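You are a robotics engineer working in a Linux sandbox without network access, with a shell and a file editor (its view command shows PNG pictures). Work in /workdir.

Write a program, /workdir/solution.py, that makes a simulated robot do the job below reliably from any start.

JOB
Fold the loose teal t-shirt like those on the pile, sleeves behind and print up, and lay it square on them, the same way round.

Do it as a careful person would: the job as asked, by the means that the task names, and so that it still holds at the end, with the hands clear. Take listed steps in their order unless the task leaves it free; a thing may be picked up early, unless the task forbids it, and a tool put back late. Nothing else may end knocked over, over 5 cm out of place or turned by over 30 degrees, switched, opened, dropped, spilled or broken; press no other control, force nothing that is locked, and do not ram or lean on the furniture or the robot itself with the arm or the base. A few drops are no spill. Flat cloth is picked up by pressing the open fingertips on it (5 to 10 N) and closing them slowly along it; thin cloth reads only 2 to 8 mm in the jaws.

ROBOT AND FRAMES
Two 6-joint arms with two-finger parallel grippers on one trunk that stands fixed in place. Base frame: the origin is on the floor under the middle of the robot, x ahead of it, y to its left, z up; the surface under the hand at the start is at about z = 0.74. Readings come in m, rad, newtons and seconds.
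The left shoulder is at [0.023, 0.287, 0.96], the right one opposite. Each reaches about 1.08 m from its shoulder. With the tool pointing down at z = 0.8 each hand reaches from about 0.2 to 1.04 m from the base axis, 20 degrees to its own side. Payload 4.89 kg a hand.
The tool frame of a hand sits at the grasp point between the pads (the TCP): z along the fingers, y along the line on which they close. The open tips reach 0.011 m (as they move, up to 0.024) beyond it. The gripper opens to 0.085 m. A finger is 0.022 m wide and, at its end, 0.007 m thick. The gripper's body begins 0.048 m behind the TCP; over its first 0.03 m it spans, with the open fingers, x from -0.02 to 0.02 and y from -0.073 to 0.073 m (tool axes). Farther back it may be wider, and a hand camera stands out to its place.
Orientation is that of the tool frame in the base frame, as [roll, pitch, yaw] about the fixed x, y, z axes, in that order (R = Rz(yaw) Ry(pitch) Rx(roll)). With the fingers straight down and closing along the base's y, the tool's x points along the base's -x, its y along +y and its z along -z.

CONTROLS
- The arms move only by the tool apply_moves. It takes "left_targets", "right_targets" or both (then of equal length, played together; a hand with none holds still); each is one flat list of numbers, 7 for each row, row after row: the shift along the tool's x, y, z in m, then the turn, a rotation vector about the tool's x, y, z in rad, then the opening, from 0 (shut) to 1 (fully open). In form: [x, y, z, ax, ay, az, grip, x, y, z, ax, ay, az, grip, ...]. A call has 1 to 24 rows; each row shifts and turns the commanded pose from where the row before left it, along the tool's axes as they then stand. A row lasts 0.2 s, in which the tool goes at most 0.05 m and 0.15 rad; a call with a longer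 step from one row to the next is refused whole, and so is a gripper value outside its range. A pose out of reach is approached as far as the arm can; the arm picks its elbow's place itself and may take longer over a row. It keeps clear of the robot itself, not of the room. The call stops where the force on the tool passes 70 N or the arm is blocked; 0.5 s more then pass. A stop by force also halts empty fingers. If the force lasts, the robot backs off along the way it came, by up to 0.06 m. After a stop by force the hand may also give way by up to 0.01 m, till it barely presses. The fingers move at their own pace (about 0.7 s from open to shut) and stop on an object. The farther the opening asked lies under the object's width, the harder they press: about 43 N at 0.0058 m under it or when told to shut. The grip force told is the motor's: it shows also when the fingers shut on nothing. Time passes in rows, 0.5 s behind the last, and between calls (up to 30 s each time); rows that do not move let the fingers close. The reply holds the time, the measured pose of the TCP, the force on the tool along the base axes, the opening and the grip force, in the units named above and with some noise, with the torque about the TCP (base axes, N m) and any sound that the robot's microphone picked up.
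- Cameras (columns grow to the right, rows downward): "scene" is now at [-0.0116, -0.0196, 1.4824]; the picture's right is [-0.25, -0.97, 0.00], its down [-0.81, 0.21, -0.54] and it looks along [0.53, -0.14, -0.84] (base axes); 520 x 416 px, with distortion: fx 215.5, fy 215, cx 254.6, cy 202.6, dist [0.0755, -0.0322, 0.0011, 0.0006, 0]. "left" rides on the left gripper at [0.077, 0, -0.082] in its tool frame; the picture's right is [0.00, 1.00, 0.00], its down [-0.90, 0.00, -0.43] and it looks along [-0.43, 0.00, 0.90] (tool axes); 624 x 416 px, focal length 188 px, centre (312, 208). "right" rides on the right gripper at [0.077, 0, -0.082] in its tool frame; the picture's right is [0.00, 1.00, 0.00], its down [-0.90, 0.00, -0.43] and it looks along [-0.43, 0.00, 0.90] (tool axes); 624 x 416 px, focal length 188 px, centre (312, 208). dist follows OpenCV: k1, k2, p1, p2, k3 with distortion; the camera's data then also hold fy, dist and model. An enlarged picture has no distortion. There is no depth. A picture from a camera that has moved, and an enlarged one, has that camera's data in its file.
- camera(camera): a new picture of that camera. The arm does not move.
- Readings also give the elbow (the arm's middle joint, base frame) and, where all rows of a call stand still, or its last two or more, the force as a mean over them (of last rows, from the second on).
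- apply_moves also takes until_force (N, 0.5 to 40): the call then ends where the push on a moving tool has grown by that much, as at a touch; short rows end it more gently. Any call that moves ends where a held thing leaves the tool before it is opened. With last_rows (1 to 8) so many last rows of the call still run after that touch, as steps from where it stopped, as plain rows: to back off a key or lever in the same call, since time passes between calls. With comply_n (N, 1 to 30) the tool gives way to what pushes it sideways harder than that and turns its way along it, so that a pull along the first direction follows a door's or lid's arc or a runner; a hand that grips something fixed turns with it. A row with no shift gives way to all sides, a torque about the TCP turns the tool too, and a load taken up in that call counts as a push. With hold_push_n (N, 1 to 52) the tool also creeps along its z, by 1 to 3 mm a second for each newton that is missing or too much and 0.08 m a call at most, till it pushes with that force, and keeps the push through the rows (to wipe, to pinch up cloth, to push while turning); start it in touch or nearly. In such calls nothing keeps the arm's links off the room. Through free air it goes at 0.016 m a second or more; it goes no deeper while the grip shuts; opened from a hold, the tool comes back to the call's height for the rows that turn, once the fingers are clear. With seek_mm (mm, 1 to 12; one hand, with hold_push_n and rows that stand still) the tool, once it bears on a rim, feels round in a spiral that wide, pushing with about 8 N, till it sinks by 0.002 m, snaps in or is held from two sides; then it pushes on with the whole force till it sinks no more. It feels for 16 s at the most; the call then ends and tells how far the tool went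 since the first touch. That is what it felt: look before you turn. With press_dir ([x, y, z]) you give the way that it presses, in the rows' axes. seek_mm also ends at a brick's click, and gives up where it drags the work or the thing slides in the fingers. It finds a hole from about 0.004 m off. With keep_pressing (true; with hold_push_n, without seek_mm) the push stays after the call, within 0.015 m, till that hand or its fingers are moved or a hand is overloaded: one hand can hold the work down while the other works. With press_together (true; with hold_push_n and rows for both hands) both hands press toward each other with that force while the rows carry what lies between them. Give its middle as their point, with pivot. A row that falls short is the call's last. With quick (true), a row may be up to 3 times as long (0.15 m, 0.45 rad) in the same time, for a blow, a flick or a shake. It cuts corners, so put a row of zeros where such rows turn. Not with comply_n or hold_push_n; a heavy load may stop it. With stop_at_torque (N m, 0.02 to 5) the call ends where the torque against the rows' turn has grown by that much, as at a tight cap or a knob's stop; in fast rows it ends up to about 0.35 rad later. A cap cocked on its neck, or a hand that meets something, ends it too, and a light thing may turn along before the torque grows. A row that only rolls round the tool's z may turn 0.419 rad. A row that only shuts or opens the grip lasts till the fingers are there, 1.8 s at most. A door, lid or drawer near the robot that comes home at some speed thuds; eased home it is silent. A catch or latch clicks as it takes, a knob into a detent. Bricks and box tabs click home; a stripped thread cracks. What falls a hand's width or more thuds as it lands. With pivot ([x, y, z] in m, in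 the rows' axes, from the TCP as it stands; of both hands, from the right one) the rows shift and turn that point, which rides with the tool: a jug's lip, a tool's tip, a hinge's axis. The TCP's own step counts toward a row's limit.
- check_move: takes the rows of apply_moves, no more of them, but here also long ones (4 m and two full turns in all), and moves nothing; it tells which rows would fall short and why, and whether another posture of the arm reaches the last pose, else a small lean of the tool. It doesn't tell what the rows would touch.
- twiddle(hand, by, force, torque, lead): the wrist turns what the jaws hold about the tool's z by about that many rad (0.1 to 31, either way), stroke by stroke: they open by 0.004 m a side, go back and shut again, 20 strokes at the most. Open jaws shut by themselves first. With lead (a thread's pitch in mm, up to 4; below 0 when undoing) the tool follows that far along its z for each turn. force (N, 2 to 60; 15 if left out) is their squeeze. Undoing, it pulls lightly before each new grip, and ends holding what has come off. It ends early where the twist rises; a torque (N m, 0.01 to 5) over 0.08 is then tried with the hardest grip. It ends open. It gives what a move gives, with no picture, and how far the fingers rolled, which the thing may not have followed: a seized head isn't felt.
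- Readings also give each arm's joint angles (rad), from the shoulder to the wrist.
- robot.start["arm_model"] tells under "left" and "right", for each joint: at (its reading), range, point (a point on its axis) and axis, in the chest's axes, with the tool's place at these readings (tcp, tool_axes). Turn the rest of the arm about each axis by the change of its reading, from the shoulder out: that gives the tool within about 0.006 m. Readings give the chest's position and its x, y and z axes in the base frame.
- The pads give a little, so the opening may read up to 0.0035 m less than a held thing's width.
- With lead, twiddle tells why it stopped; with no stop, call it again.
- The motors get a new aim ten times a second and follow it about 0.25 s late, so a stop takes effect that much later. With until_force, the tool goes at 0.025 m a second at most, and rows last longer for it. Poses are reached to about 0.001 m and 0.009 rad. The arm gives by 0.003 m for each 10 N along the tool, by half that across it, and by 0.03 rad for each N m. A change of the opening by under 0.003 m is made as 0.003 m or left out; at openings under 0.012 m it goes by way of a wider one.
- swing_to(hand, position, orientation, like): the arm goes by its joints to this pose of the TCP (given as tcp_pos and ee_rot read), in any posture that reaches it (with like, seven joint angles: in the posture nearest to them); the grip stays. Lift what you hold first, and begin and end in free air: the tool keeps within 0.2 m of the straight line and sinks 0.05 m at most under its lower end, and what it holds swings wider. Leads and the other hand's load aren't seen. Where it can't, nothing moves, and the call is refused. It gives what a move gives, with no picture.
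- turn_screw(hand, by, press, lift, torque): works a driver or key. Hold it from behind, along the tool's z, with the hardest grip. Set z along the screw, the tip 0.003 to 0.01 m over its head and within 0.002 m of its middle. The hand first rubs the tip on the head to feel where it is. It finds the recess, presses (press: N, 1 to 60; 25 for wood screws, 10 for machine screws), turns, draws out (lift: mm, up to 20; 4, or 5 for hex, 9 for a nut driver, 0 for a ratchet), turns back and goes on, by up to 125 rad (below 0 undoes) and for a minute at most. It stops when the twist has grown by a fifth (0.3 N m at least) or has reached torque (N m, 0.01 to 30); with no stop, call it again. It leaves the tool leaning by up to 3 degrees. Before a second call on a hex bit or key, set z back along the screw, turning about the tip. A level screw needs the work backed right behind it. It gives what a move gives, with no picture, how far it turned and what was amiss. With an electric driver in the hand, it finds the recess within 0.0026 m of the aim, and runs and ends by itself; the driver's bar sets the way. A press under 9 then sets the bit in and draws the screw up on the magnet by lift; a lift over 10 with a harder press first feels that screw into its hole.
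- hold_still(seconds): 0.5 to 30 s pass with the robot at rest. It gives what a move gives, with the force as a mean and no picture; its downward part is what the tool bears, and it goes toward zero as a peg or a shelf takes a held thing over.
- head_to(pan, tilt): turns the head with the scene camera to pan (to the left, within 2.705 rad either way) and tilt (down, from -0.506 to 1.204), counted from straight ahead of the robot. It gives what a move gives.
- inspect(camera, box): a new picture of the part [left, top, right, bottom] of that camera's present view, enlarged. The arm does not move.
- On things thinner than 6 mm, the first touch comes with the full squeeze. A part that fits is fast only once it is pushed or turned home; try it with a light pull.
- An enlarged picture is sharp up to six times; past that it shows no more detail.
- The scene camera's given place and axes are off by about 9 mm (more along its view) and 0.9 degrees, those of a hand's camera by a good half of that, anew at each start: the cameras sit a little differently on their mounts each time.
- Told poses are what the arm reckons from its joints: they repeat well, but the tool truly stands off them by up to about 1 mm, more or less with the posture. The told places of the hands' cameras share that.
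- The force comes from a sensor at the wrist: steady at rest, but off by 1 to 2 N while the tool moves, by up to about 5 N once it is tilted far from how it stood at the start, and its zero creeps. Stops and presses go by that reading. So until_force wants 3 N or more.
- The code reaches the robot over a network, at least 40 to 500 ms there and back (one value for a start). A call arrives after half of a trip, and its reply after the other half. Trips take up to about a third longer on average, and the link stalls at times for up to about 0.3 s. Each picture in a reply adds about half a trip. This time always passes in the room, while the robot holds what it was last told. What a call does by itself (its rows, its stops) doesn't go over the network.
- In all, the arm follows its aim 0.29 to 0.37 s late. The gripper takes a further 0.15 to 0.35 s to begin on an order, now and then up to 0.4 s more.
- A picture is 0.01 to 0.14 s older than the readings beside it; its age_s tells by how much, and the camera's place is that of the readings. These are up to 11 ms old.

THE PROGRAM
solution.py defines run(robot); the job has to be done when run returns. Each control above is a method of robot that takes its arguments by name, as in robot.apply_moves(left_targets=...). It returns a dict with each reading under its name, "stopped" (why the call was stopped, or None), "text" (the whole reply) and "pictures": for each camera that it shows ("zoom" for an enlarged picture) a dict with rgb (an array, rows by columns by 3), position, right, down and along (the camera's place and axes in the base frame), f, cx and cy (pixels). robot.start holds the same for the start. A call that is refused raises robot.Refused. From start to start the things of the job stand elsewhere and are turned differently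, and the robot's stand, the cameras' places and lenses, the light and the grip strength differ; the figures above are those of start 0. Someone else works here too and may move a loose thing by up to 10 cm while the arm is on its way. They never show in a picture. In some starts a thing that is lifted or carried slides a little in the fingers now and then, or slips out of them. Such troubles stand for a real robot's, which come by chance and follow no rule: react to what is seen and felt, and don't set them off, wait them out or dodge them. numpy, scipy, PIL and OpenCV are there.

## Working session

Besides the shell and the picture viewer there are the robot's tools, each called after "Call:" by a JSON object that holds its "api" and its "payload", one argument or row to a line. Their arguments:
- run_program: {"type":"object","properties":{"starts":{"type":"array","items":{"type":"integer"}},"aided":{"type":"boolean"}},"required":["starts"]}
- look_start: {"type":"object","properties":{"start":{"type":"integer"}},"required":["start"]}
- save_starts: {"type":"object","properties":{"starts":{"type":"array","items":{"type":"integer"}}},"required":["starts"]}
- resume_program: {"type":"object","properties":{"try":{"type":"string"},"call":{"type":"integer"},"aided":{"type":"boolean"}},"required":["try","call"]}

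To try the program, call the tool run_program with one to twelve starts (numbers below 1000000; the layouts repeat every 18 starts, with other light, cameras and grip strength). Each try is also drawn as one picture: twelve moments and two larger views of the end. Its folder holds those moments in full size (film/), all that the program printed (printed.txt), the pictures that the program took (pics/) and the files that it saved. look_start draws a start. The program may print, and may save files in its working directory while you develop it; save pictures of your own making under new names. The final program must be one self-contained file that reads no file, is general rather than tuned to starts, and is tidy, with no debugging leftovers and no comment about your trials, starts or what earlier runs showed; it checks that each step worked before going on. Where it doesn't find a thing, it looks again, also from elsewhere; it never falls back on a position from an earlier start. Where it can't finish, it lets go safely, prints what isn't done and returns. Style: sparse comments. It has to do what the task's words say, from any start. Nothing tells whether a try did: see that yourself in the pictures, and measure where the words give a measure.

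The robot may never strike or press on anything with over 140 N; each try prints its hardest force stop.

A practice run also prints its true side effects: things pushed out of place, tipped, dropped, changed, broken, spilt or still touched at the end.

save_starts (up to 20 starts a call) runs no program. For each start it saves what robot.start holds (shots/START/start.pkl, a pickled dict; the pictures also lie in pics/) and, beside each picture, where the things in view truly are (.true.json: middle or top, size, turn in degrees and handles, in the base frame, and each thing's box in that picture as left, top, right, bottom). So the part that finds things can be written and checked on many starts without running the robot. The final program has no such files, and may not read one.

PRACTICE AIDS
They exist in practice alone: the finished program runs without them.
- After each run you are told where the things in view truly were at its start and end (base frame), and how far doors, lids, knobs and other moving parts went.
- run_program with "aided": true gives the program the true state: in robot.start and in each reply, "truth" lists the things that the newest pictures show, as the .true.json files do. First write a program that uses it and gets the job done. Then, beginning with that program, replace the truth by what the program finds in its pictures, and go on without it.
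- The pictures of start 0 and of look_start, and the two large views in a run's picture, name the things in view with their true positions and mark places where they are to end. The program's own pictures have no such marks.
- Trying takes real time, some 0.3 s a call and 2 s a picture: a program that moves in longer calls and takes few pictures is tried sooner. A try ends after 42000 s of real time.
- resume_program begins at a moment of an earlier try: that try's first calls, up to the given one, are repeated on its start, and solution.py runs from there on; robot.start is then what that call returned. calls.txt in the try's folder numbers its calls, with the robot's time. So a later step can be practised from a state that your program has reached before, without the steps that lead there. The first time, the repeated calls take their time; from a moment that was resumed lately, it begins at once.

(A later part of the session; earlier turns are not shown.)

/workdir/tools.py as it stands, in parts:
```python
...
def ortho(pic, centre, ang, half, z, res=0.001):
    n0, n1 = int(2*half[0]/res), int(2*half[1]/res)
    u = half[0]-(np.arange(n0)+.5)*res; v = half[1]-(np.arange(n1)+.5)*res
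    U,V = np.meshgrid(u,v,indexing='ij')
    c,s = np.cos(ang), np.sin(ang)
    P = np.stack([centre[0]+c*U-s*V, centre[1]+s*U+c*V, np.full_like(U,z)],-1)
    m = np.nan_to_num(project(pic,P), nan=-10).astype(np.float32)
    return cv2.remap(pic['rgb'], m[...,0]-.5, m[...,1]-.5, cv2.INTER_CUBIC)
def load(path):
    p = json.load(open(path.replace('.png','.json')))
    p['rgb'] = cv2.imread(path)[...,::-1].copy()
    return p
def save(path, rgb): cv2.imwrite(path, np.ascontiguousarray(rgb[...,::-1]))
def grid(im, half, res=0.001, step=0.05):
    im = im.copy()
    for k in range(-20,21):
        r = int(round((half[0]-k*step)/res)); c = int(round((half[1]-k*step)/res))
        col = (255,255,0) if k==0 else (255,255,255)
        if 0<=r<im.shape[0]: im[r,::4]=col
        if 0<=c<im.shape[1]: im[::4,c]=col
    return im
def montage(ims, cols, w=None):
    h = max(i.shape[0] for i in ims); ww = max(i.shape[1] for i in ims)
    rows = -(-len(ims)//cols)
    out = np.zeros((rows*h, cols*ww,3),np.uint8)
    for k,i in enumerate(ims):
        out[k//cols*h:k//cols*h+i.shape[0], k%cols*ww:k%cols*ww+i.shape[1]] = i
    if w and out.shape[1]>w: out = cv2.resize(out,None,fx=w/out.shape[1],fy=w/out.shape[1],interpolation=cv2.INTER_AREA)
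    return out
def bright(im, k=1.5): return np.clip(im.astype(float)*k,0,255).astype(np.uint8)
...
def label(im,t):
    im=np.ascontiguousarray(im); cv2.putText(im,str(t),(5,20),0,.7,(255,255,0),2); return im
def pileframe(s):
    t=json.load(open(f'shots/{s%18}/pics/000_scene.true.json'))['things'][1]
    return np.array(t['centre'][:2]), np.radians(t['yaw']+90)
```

View /workdir/v/a.png

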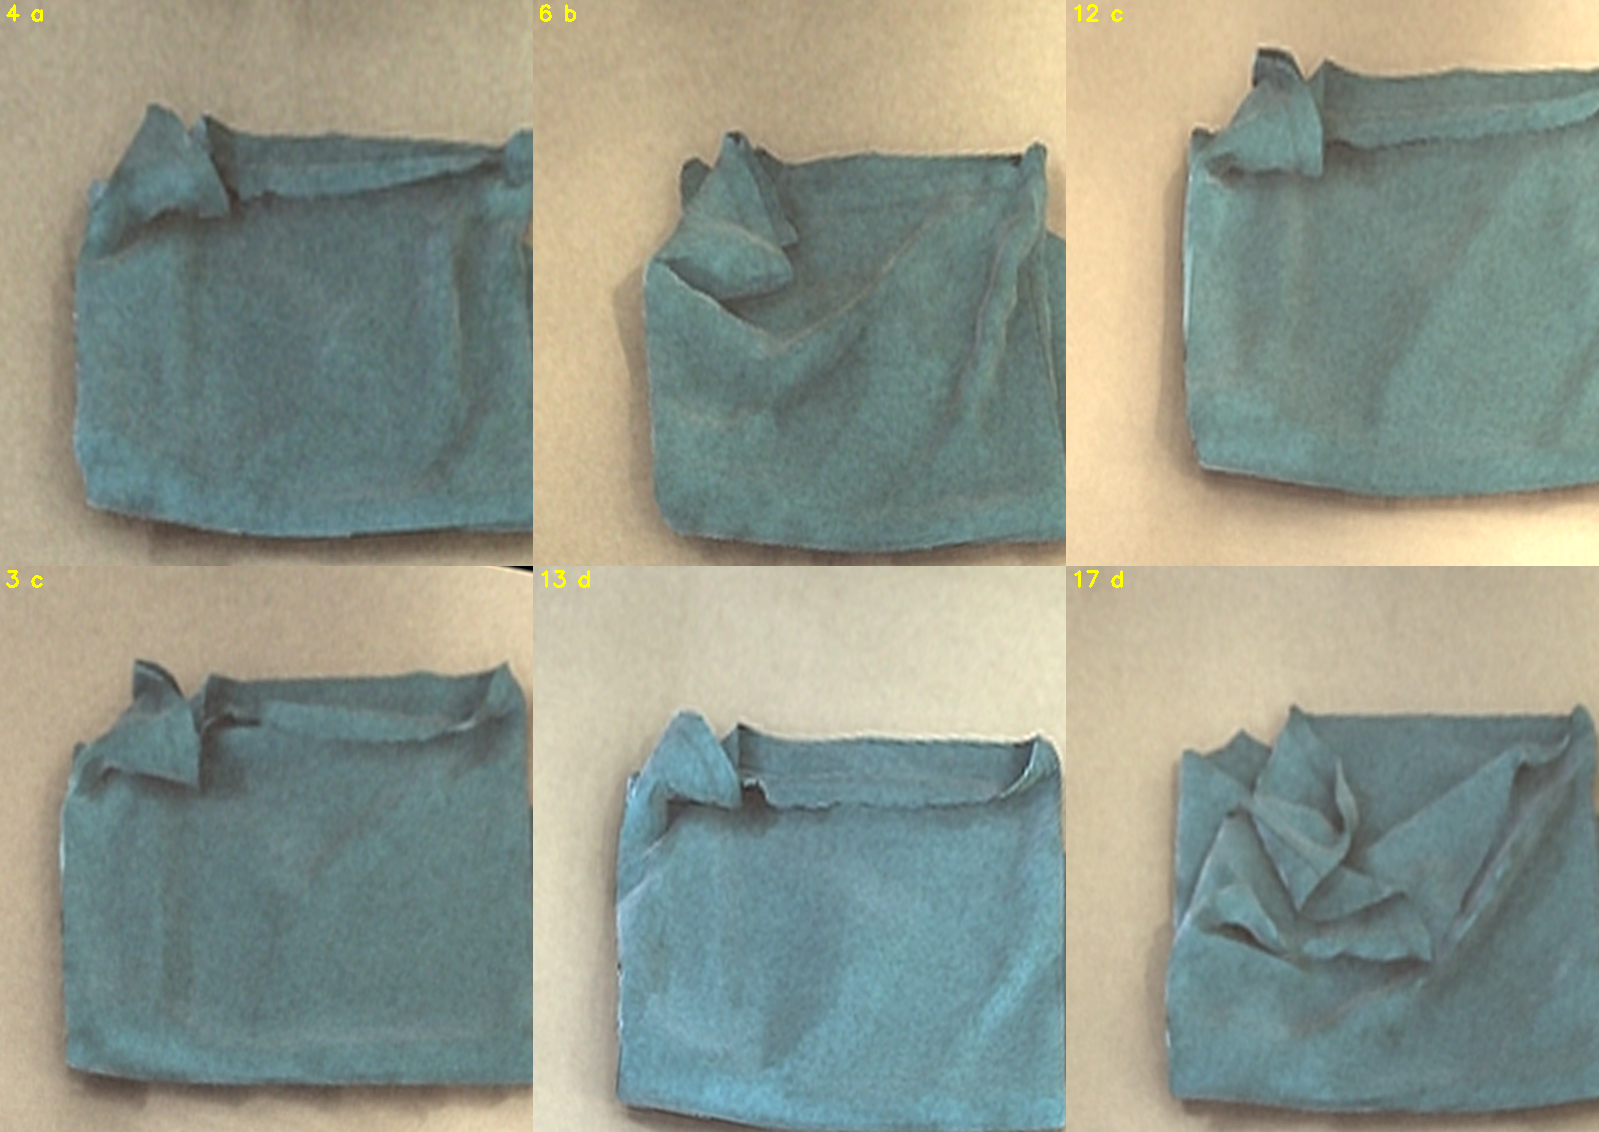

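```bash
cd /workdir; ls; ls runs; cat exp/lib1.py; cat exp/e3.py
```

```text
__pycache__
exp
kin.py
mock.py
pics
runs
shots
solution.py
start0
tools.py
v
002_start1
003_start4
004_start12
004_start4
004_start6
005_start1
005_start12
005_start13
005_start17
005_start3
005_start4
005_start6
005_start7
import time
import numpy as np
import cv2
from scipy.spatial.transform import Rotation as Rot

HANDS = ("left", "right")
DOWN = Rot.from_matrix([[-1, 0, 0], [0, 1, 0], [0, 0, -1]])


def down(yaw=0.0, lean=(0, 0, 0)):
    return Rot.from_rotvec(lean) * Rot.from_rotvec([0, 0, yaw]) * DOWN


def look(eye, target, up=(0, 0, 1)):
    """tool pose that puts the hand camera at eye, looking at target, fingers low in the picture"""
    a = np.array(target, float) - eye; a /= np.linalg.norm(a)
    r = np.cross(a, up); r /= np.linalg.norm(r)
    d = np.cross(a, r)
    C = np.array([[0, 1, 0], [-0.9024, 0, -0.431], [-0.431, 0, 0.9024]]).T
    R = Rot.from_matrix(np.stack([r, d, a], 1) @ C.T)
    return np.array(eye) - R.apply([0.077, 0, -0.082]), R


class Rig:
    def __init__(s, robot):
        s.robot = robot
        s.last = robot.start
        s.grip = {h: min(1.0, robot.start[h + "_gripper_width"] / 0.085) for h in HANDS}
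        s.t0 = time.time()

    def pos(s, h):
        return np.array(s.last[h + "_tcp_pos"])

    def rot(s, h):
        return Rot.from_euler("xyz", s.last[h + "_ee_rot"])

    def width(s, h):
        return s.last[h + "_gripper_width"]

    def force(s, h):
        return np.array(s.last[h + "_ft_force"])

    def show(s, tag):
        l = s.last
        print(f"[{tag}] t={l['time_s']} real={time.time()-s.t0:.0f} stop={l['stopped']} pics={list(l.get('pictures',{}))}")
        for h in HANDS:
            print("   ", h, l[h + "_tcp_pos"], l[h + "_ee_rot"], "F", l[h + "_ft_force"], "w", l[h + "_gripper_width"], l[h + "_gripper_force"])

    def rows(s, paths, step=0.048, turn=0.145):
        """paths: hand -> list of (pos, rot, grip); None keeps"""
        cur = {h: (s.pos(h), s.rot(h), s.grip[h]) for h in paths}
        out = {h: [] for h in paths}
        for k in range(len(next(iter(paths.values())))):
            nxt, n = {}, 1
            for h in paths:
                w = paths[h][k]
                nxt[h] = tuple(c if x is None else x for c, x in zip(cur[h], w))
                n = max(n, int(np.ceil(np.linalg.norm(nxt[h][0] - cur[h][0]) / step)),
                        int(np.ceil((cur[h][1].inv() * nxt[h][1]).magnitude() / turn)))
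            for h in paths:
                p, R, g = cur[h]
                dp = (np.array(nxt[h][0]) - p) / n
                dr = (R.inv() * nxt[h][1]).as_rotvec() / n
                for i in range(n):
                    out[h].append([*R.inv().apply(dp), *dr, g + (nxt[h][2] - g) * (i + 1) / n])
                    R = R * Rot.from_rotvec(dr)
                cur[h] = (np.array(nxt[h][0]), nxt[h][1], nxt[h][2])
        return out

    def play(s, rows, **kw):
        n = len(next(iter(rows.values())))
        for i in range(0, n, 24):
            a = {h + "_targets": [float(np.clip(x, 0, 1)) if j == 6 else float(x) for r in rows[h][i:i + 24] for j, x in enumerate(r)] for h in rows}
            s.last = s.robot.apply_moves(**a, **kw)
            for h in rows:
                s.grip[h] = float(np.clip(rows[h][i:i + 24][-1][6], 0, 1))
            if s.last["stopped"]:
                break
        return s.last

    def move(s, step=0.048, turn=0.145, kw={}, **paths):
        paths = {h: (p if isinstance(p, list) else [p]) for h, p in paths.items()}
        return s.play(s.rows(paths, step, turn), **kw)

    def cam(s, c):
        r = s.robot.camera(camera=c)
        s.truth = r.get("truth")
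        return r["pictures"][c]


def shirt_frame(truth):
    things = truth["things"] if isinstance(truth, dict) else truth
    t = [x for x in things if "own_corners" in x][0]
    oc = np.array(t["own_corners"]); hem = (oc[0] + oc[1])[:2] / 2
    d = np.array(t["neck"][:2]) - hem
    a = np.arctan2(d[1], d[0])
    c, sn = np.cos(a), np.sin(a)
    return (lambda u, v, z: np.array([hem[0] + c * u - sn * v, hem[1] + sn * u + c * v, z])), a


def ext(w):
    return 0.011 + np.sqrt(0.0568 ** 2 - (w / 2 - 0.0054) ** 2) - 0.04304


def tcp(tip, R, w):
    return np.array(tip) - R.apply([0, 0, ext(w)])


def W(tip, R, w):
    return (tcp(tip, R, w), R, w / 0.085)


TABLE = 0.74
Z = np.array([0, 0, 1.0])


def yaw_for(out, ref):
    """tool yaw that closes along out, nearest ref"""
    y = np.arctan2(out[1], out[0]) - np.pi / 2
    return ref + (y - ref + np.pi / 2) % np.pi - np.pi / 2



def pinch(g, spots, n=8):
    """spots: hand -> (inner finger place xy, outward unit, yaw, z of tips, opening, share)"""
    g.move(**{h: [W(np.r_[p + o * (w0 / 2), z + 0.035], down(y), w0)] for h, (p, o, y, z, w0, sh) in spots.items()})
    g.move(**{h: [W(np.r_[p + o * w0 / 2, z + dz], down(y), w0) for dz in (0.015, 0.007, 0.003, 0)] for h, (p, o, y, z, w0, sh) in spots.items()})
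    g.show("pressed")
    paths = {}
    for h, (p, o, y, z, w0, sh) in spots.items():
        paths[h] = []
        for w in np.linspace(w0, 0, n + 1)[1:]:
            paths[h].append(W(np.r_[p + o * (w / 2 + sh * (w0 - w)), z], down(y), w))
        paths[h] += [paths[h][-1]]
    g.move(**paths)
    g.show("pinched")


def fold(g, spots, reach, end_z, sweep, way, high=0.85, n=12, w_open=0.025):
    """reach: hand -> distance from the pinch to the crease"""
    paths = {}
    for h, (p, o, y, z, w0, sh) in spots.items():
        d = reach[h]
        p = p + o * sh * w0
        o3 = np.r_[way, 0]
        paths[h] = []
        for k in range(1, n + 1):
            f = k / n
            a = np.pi * f
            tip = np.r_[p, TABLE + 0.002] + o3 * d * (np.cos(a) - 1) + Z * (d * high * np.sin(a) + (end_z[h] - 0.002) * f)
            paths[h].append(W(tip, down(y), 0))
    g.move(**paths); g.show("over")
    out = {}
    for h, (p, o, y, z, w0, sh) in spots.items():
        pos, R, _ = paths[h][-1]
        tip = pos + R.apply([0, 0, ext(0)])
        o3 = np.r_[way, 0]
        out[h] = [W(tip, R, w_open)] * 3 + [W(tip - o3 * sweep[h] * f, R, w_open) for f in (.25, .5, .75, 1)] + [W(tip - o3 * (sweep[h] + 0.005) + Z * 0.09, R, w_open)]
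    g.move(**out); g.show("released")


def snaps(g, box=[170, 130, 370, 290]):
    g.cam("left"); g.cam("right")
    g.robot.inspect(camera="scene", box=box)


def state(g):
    g.cam("scene")
    t = [x for x in g.truth if "own_corners" in x][0]
    print("TRUTH", t)
    return t


def overview(g, S, a, u=0.25):
    g.move(left=(S(u, 0.17, 0.98), down(a - np.pi / 2), 1.0), right=(S(u, -0.17, 0.98), down(a + np.pi / 2), 1.0)); g.show("overview")
    snaps(g)
    return state(g)

def run(robot):
    g = Rig(robot)
    S, a = shirt_frame(robot.start["truth"])
    c = robot.start["truth"][0]["centre"]
    sleeve, pick = {0.599: ("a", "f50"), 0.549: ("b", "scoop40"), 0.583: ("c", "f70"), 0.57: ("a", "open"), 0.627: ("b", "side"),
                    0.518: ("c", "f40"), 0.601: ("d", "scoop55"), 0.554: ("d", "f50s")}[c[0]]
    print("VARIANT", sleeve, pick)
    pile = max([t for t in robot.start["truth"] if "size" in t], key=lambda t: t["centre"][2])
    pa = np.radians(pile["yaw"] + 90); PU = np.array([np.cos(pa), np.sin(pa), 0]); PV = np.cross(Z, PU); PC = np.r_[pile["centre"][:2], 0.802]
    U = np.array([np.cos(a), np.sin(a)]); V = np.array([-U[1], U[0]])
    U3, V3 = np.r_[U, 0], np.r_[V, 0]
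    overview(g, S, a)
    for s, far, near in ((1, "left", "right"), (-1, "right", "left")):
        z = TABLE + 0.0003
        if sleeve == "a":
            sv = 0.232; sp = (S(0.365, s * sv, 0)[:2], s * V, a, z, 0.043, 0); d = sv - 0.12
        elif sleeve == "b":
            sv = 0.243; sp = (S(0.35, s * sv, 0)[:2], U, a - s * np.pi / 2, z, 0.04, 0.5); d = sv - 0.115
        elif sleeve == "c":
            sv = 0.243; sp = (S(0.368, s * sv, 0)[:2], s * V, a, z, 0.033, 0); d = sv - 0.12
        elif sleeve == "d":
            o = s * V * np.cos(0.5) - U * np.sin(0.5)
            sv = 0.229; sp = (S(0.357, s * sv, 0)[:2], o, a + s * 0.5, z, 0.035, 0); d = sv - 0.12
        spots = {far: sp, near: (S(0.04, s * 0.153, 0)[:2], s * V, a, z, 0.037, 0)}
        g.move(**{h: W(np.r_[sp[0], 0.86], down(sp[2]), sp[4]) for h, sp in spots.items()})
        pinch(g, spots)
        fold(g, spots, {far: d, near: 0.153 - 0.111}, {far: 0.011 if s == 1 else 0.015, near: 0.010}, {far: 0.05, near: 0.04}, s * V)
    t = overview(g, S, a)
    oc = np.array(t["corners"])[:, :2]
    uv = np.array([[(p - S(0, 0, 0)[:2]) @ U, (p - S(0, 0, 0)[:2]) @ V] for p in oc])
    print("strip", uv.round(3).tolist())
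    v0 = uv[:, 1].mean()
    spots = {h: (S(0.033, v0 + s * 0.078, 0)[:2], -U, a - s * np.pi / 2, TABLE + 0.0015, 0.042, 0) for h, s in (("left", 1), ("right", -1))}
    g.move(**{h: W(np.r_[sp[0], 0.86], down(sp[2]), sp[4]) for h, sp in spots.items()})
    pinch(g, spots)
    both = lambda x: dict(left=x, right=x)
    fold(g, spots, both(0.212), both(0.016), both(0.05), -U, n=16)
    t = overview(g, S, a, 0.35)
    oc = np.array(t["corners"])[:, :2]
    uv = np.array([[(p - S(0, 0, 0)[:2]) @ U, (p - S(0, 0, 0)[:2]) @ V] for p in oc])
    print("packet", uv.round(3).tolist())
    k = np.argsort(uv[:, 0])[:2]
    uf, vf = uv[k].mean(0)
    h = "right"
    watch = (S(0.3, 0.30, 0.93), down(a - np.pi / 2, -U3 * 0.8), 1.0)
    g.move(left=watch)
    y = a + np.pi / 2
    spin = -np.pi
    L = 0.225
    if pick[0] == "f":
        w0 = int(pick[1:3]) / 1000
        p = S(uf - 0.01 + w0, vf, 0)[:2]
        sh = 0.5 if pick.endswith("s") else 0
        sp = (p, -U, y, TABLE + 0.001, w0, sh)
        g.move(right=W(np.r_[p, 0.86], down(y), w0))
        pinch(g, {h: sp}); tip = np.r_[p - U * sh * w0, TABLE]; way = U3; lay = -PU; ye = pa - np.pi / 2; R0 = 0; half = 0.122
    elif pick == "open":
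        w0 = 0.07
        p = S(0.5 - w0, vf, 0)[:2]
        sp = (p, U, y, TABLE + 0.001, w0, 0)
        g.move(right=W(np.r_[p, 0.86], down(y), w0))
        pinch(g, {h: sp}); tip = np.r_[p, TABLE]; way = -U3; lay = PU; ye = pa - np.pi / 2; R0 = 0; half = 0.122
    elif pick == "side":
        w0 = 0.055; y = a
        p = S(uf + 0.12, vf + 0.115 - w0, 0)[:2]
        sp = (p, V, y, TABLE + 0.003, w0, 0)
        g.move(right=W(np.r_[p, 0.86], down(y), w0))
        pinch(g, {h: sp}); tip = np.r_[p, TABLE]; way = -V3; lay = -PV; ye = pa; R0 = 0; half = 0.107; L = 0.19
    else:
        R0 = np.radians(int(pick[5:7])); w0 = 0.04
        R = down(y, -V3 * R0)
        up = Rot.from_rotvec(-V3 * R0).apply(U3)
        low = lambda u, z, w: W(S(u, vf, TABLE + z + 0.007 * np.sin(R0)) + up * w / 2, R, w)
        g.move(right=[low(uf - 0.03, 0.08, w0), low(uf - 0.02, 0.015, w0)])
        g.move(right=[low(uf - 0.02, z, w0) for z in (0.008, 0.003, 0.0)]); g.show("scoop down")
        g.move(right=[low(uf + u, 0.0, w0) for u in (-0.01, 0, 0.01, 0.02)]); g.show("scoop in")
        snaps(g)
        g.move(right=[low(uf + 0.02 + (w0 - w) * 0.2, 0.0, w) for w in np.linspace(w0, 0, 7)[1:]] + [low(uf + 0.028, 0, 0)] * 2); g.show("scoop shut")
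        tip = S(uf + 0.028, vf, TABLE + 0.005); way = U3; lay = -PU; ye = pa - np.pi / 2; half = 0.122
    snaps(g)
    path = []
    for f in np.linspace(0, 1, 11)[1:]:
        an = f * np.pi / 2
        path.append(W(tip + way * 0.8 * L * (1 - np.cos(an)) + Z * (L * np.sin(an) + 0.02 * f), down(y, -V3 * R0 * (1 - f)), 0))
    top = tip + way * 0.8 * L + Z * (L + 0.11)
    path.append(W(top, down(y), 0))
    g.move(right=path); g.show("lifted")
    snaps(g, [150, 60, 400, 260]); state(g)
    goal = PC - lay * (half + 0.04); goal[2] = top[2]
    g.move(right=[W(top + (goal - top) * f, down(y + (ye - y) * f), 0) for f in (0.5 - 0.5 * np.cos(np.linspace(0, np.pi, 15)[1:]))],
           left=[(np.r_[PC[0] + 0.02, max(PC[1] + 0.42, -0.15), 0.93] * f + watch[0] * (1 - f), down(-np.pi / 2, np.array([-0.8, 0, 0])), 1.0) for f in np.linspace(0, 1, 15)[1:]], turn=0.145)
    g.show("carried")
    snaps(g, [280, 80, 505, 260]); state(g)
    path = []
    end = PC + lay * (half - 0.02) + Z * 0.012
    start = goal.copy(); start[2] = PC[2] + L + 0.01
    path.append(W(start, down(ye), 0))
    for f in np.linspace(0, 1, 13)[1:]:
        q = start + (end - start) * f
        q[2] += 0.03 * np.sin(np.pi * f)
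        path.append(W(q, down(ye), 0))
    g.move(right=path[:7]); g.show("laying"); g.cam("left")
    g.move(right=path[7:]); g.show("laid")
    snaps(g, [300, 130, 500, 290]); state(g)
    g.move(right=[W(end, down(ye), 0.04)] * 4 + [W(end + lay * 0.02, down(ye), 0.04), W(end + lay * 0.04 + Z * 0.02, down(ye), 0.04), W(end + lay * 0.03 + Z * 0.1, down(ye), 0.04)]); g.show("free")
    g.move(right=(PC + Z * 0.2 + PU * 0.08, down(pa), 1.0)); g.show("end")
    snaps(g, [300, 130, 500, 290]); t = state(g)
    oc = np.array(t["corners"] + [t["neck"]])
    print("final in pile frame", [[round(float((p - PC) @ PU), 3), round(float((p - PC) @ PV), 3), round(float(p[2] - PC[2]), 3)] for p in oc])
```

```bash
cd /workdir; cat tools.py; cat kin.py; cat mock.py
```

```text
import numpy as np, cv2, json, pickle, glob, os
def project(pic, P):
    d = np.asarray(P, float) - np.asarray(pic['position'])
    z = d @ np.asarray(pic['along'])
    z = np.where(z > 1e-3, z, np.nan)
    x = d @ np.asarray(pic['right']) / z
    y = d @ np.asarray(pic['down']) / z
    if pic.get('dist') is not None:
        k1,k2,p1,p2,k3 = pic['dist']
        r2 = x*x+y*y
        g = 1+k1*r2+k2*r2**2+k3*r2**3
        x, y = x*g+2*p1*x*y+p2*(r2+2*x*x), y*g+p1*(r2+2*y*y)+2*p2*x*y
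        x = np.where(r2<3.0, x, np.nan)
    return np.stack([pic['cx']+pic['f']*x, pic['cy']+pic.get('fy',pic['f'])*y], -1)
def ortho(pic, centre, ang, half, z, res=0.001):
    n0, n1 = int(2*half[0]/res), int(2*half[1]/res)
    u = half[0]-(np.arange(n0)+.5)*res; v = half[1]-(np.arange(n1)+.5)*res
    U,V = np.meshgrid(u,v,indexing='ij')
    c,s = np.cos(ang), np.sin(ang)
    P = np.stack([centre[0]+c*U-s*V, centre[1]+s*U+c*V, np.full_like(U,z)],-1)
    m = np.nan_to_num(project(pic,P), nan=-10).astype(np.float32)
    return cv2.remap(pic['rgb'], m[...,0]-.5, m[...,1]-.5, cv2.INTER_CUBIC)
def load(path):
    p = json.load(open(path.replace('.png','.json')))
    p['rgb'] = cv2.imread(path)[...,::-1].copy()
    return p
def save(path, rgb): cv2.imwrite(path, np.ascontiguousarray(rgb[...,::-1]))
def grid(im, half, res=0.001, step=0.05):
    im = im.copy()
    for k in range(-20,21):
        r = int(round((half[0]-k*step)/res)); c = int(round((half[1]-k*step)/res))
        col = (255,255,0) if k==0 else (255,255,255)
        if 0<=r<im.shape[0]: im[r,::4]=col
        if 0<=c<im.shape[1]: im[::4,c]=col
    return im
def montage(ims, cols, w=None):
    h = max(i.shape[0] for i in ims); ww = max(i.shape[1] for i in ims)
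    rows = -(-len(ims)//cols)
    out = np.zeros((rows*h, cols*ww,3),np.uint8)
    for k,i in enumerate(ims):
        out[k//cols*h:k//cols*h+i.shape[0], k%cols*ww:k%cols*ww+i.shape[1]] = i
    if w and out.shape[1]>w: out = cv2.resize(out,None,fx=w/out.shape[1],fy=w/out.shape[1],interpolation=cv2.INTER_AREA)
    return out
def bright(im, k=1.5): return np.clip(im.astype(float)*k,0,255).astype(np.uint8)
def sheet(run, names=None, cols=3, out='v/a.png', w=1872, k=1.4):
    fs = sorted(glob.glob(f'runs/{run}/pics/*.png'))
    if names is not None: fs = [f for f in fs if any(n in os.path.basename(f) for n in names)]
    ims=[]
    for f in fs:
        im = bright(load(f)['rgb'],k)
        s = min(624/im.shape[1], 416/im.shape[0])
        im = cv2.resize(im,None,fx=s,fy=s,interpolation=cv2.INTER_AREA)
        cv2.putText(im, os.path.basename(f)[:-4], (5,18), 0, .6, (255,255,0), 2); ims.append(im)
    save(out, montage(ims, cols, w))
def frame(s):
    t=json.load(open(f'shots/{s%18}/pics/000_scene.true.json'))['things'][0]
    oc=np.array(t['own_corners']); hem=(oc[0]+oc[1])/2; nk=np.array(t['neck'])
    a=np.arctan2(*(nk-hem)[[1,0]])
    return hem[:2], a
def label(im,t):
    im=np.ascontiguousarray(im); cv2.putText(im,str(t),(5,20),0,.7,(255,255,0),2); return im
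def pileframe(s):
    t=json.load(open(f'shots/{s%18}/pics/000_scene.true.json'))['things'][1]
    return np.array(t['centre'][:2]), np.radians(t['yaw']+90)
import numpy as np, pickle, json
from scipy.spatial.transform import Rotation as Rot
from scipy.optimize import least_squares
M=pickle.load(open('/workdir/shots/0/start.pkl','rb'))['arm_model']
def fk(h,q):
    m=M[h]; R=Rot.identity(); t=np.zeros(3); pts=[]
    for i in range(7):
        p=np.array(m['point'][i]); pts.append(R.apply(p)+t+[0,0,.96])
        if i==2: continue
        r=Rot.from_rotvec(np.array(m['axis'][i])*(q[i]-m['at'][i]))
        t=R.apply(p-r.apply(p))+t; R=R*r
    return R.apply(m['tcp'])+t+[0,0,.96], R*Rot.from_matrix(np.array(m['tool_axes']).T), pts
def ik(h,p,R,q0=None):
    m=M[h]; idx=[0,1,3,4,5,6]; lo,hi=np.array(m['range'])[idx].T
    def full(x): q=np.zeros(7); q[idx]=x; return q
    def f(x):
        a,b,_=fk(h,full(x)); return np.r_[a-p,0.3*(b*R.inv()).as_rotvec()]
    q0=np.array(m['at'] if q0 is None else q0)[idx]
    r=least_squares(f,np.clip(q0,lo+1e-4,hi-1e-4),bounds=(lo,hi)); return full(r.x),np.linalg.norm(r.fun)
"""kinematic stand-in for the robot: catches crashes and unreachable poses before a slow try"""
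import sys, pickle, json, numpy as np, copy
from scipy.spatial.transform import Rotation as Rot
import kin
class Refused(Exception): pass
class Mock:
    Refused=Refused
    def __init__(s,n,check=True):
        s.start=pickle.load(open(f'/workdir/shots/{n}/start.pkl','rb'))
        s.start['truth']=json.load(open(f'/workdir/shots/{n}/pics/000_scene.true.json'))['things']
        s.st=dict(s.start); s.q={h:np.array(s.start[h+'_joint angles']) for h in('left','right')}; s.check=check; s.n=0
    def apply_moves(s,left_targets=None,right_targets=None,**kw):
        s.st=dict(s.st); s.n+=1
        if left_targets and right_targets: assert len(left_targets)==len(right_targets)
        for h,t in(('left',left_targets),('right',right_targets)):
            if not t: continue
            t=np.array(t).reshape(-1,7); assert len(t)<=24
            p=np.array(s.st[h+'_tcp_pos']); R=Rot.from_euler('xyz',s.st[h+'_ee_rot'])
            for k,r in enumerate(t):
                roll=np.allclose(r[:5],0,atol=1e-6)
                assert np.linalg.norm(r[:3])<=.05*(3 if kw.get('quick') else 1) and np.linalg.norm(r[3:6])<=(.419 if roll else .15)*(3 if kw.get('quick') else 1) and 0<=r[6]<=1
                p=p+R.apply(r[:3]); R=R*Rot.from_rotvec(r[3:6])
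                if s.check and (k%4==3 or k==len(t)-1):
                    s.q[h],e=kin.ik(h,p,R,s.q[h])
                    if e>.002: print('!! unreachable',s.n,h,p.round(3),round(e,3),s.q[h].round(2),file=sys.stderr)
            s.st[h+'_tcp_pos']=p.round(4).tolist(); s.st[h+'_ee_rot']=R.as_euler('xyz').round(3).tolist(); s.st[h+'_gripper_width']=max(.004,t[-1][6]*.085)
        s.st['time_s']=round(s.st['time_s']+.2*len(left_targets or right_targets)/7+.7,1); s.st['pictures']={}
        return s.st
    def camera(s,camera): return dict(s.st,pictures={camera:s.start['pictures'][camera]})
    def inspect(s,camera,box): return dict(s.st,pictures={'zoom':s.start['pictures'][camera]})
    def hold_still(s,seconds): return s.st
    def check_move(s,**k): return dict(s.st)
if __name__=='__main__':
    import io,contextlib,solution
    for n in map(int,sys.argv[1:]):
        m=Mock(n)
        with contextlib.redirect_stdout(io.StringIO()): solution.run(m)
        print(n,m.st['time_s'],m.n,flush=True)
```

View /workdir/start0/pics/000_scene.png

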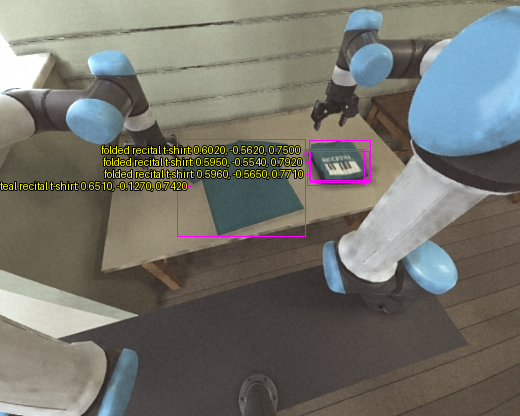

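```bash
cd /workdir; ls runs/005_start3 runs/005_start3/pics; cat shots/3/pics/000_scene.true.json; python3 -c "
from tools import *
ims=[]
for s in [0,3,5,10,12,13]:
    c,a=pileframe(s)
    p=load(f'shots/{s}/pics/000_right.png')
    ims.append(label(grid(bright(ortho(p,c,a,(.17,.17),.802,.0006),1.5),(.17,.17),.0006),s))
save('v/a.png',montage(ims,3))
"
```

```text
runs/005_start3:
calls.txt
film
film.png
pics
printed.txt
solution.py

runs/005_start3/pics:
000_left.json
000_left.png
000_right.json
000_right.png
000_scene.json
000_scene.png
002_left.json
002_left.png
003_right.json
003_right.png
004_zoom.json
004_zoom.png
005_scene.json
005_scene.png
023_left.json
023_left.png
024_right.json
024_right.png
025_zoom.json
025_zoom.png
026_scene.json
026_scene.png
037_left.json
037_left.png
038_right.json
038_right.png
039_zoom.json
039_zoom.png
040_scene.json
040_scene.png
047_left.json
047_left.png
048_right.json
048_right.png
050_zoom.json
050_zoom.png
052_left.json
052_left.png
053_right.json
053_right.png
054_zoom.json
054_zoom.png
055_scene.json
055_scene.png
059_left.json
059_left.png
060_right.json
060_right.png
061_zoom.json
061_zoom.png
062_scene.json
062_scene.png
064_left.json
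064_left.png
066_left.json
066_left.png
068_right.json
068_right.png
069_zoom.json
069_zoom.png
070_scene.json
070_scene.png
074_left.json
074_left.png
075_right.json
075_right.png
076_zoom.json
076_zoom.png
077_scene.json
077_scene.png
{"time_s": 0.0, "things": [{"name": "teal recital t-shirt", "centre": [0.518, -0.027, 0.742], "corners": [[0.252, 0.146, 0.743], [0.266, -0.219, 0.742], [0.655, -0.296, 0.743], [0.634, 0.252, 0.743]], "top_z": 0.747, "own_corners": [[0.266, -0.219, 0.742], [0.252, 0.146, 0.743], [0.634, 0.252, 0.743], [0.655, -0.296, 0.743]], "lies_open": 1.0, "neck": [0.742, -0.018, 0.742], "box": [158, 146, 298, 265]}, {"name": "folded recital t-shirt", "centre": [0.389, -0.459, 0.792], "size": [0.215, 0.244, 0.021], "yaw": -91.0, "tilt": 0, "foot_top_z": [0.781, 0.802], "box": [322, 170, 399, 227]}, {"name": "folded recital t-shirt", "centre": [0.392, -0.465, 0.771], "size": [0.215, 0.244, 0.021], "yaw": -90.0, "tilt": 0, "foot_top_z": [0.759, 0.783], "box": [322, 185, 398, 231]}, {"name": "folded recital t-shirt", "centre": [0.396, -0.461, 0.75], "size": [0.215, 0.244, 0.021], "yaw": -92.0, "tilt": 0, "foot_top_z": [0.738, 0.762], "box": [318, 181, 390, 231]}]}
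```

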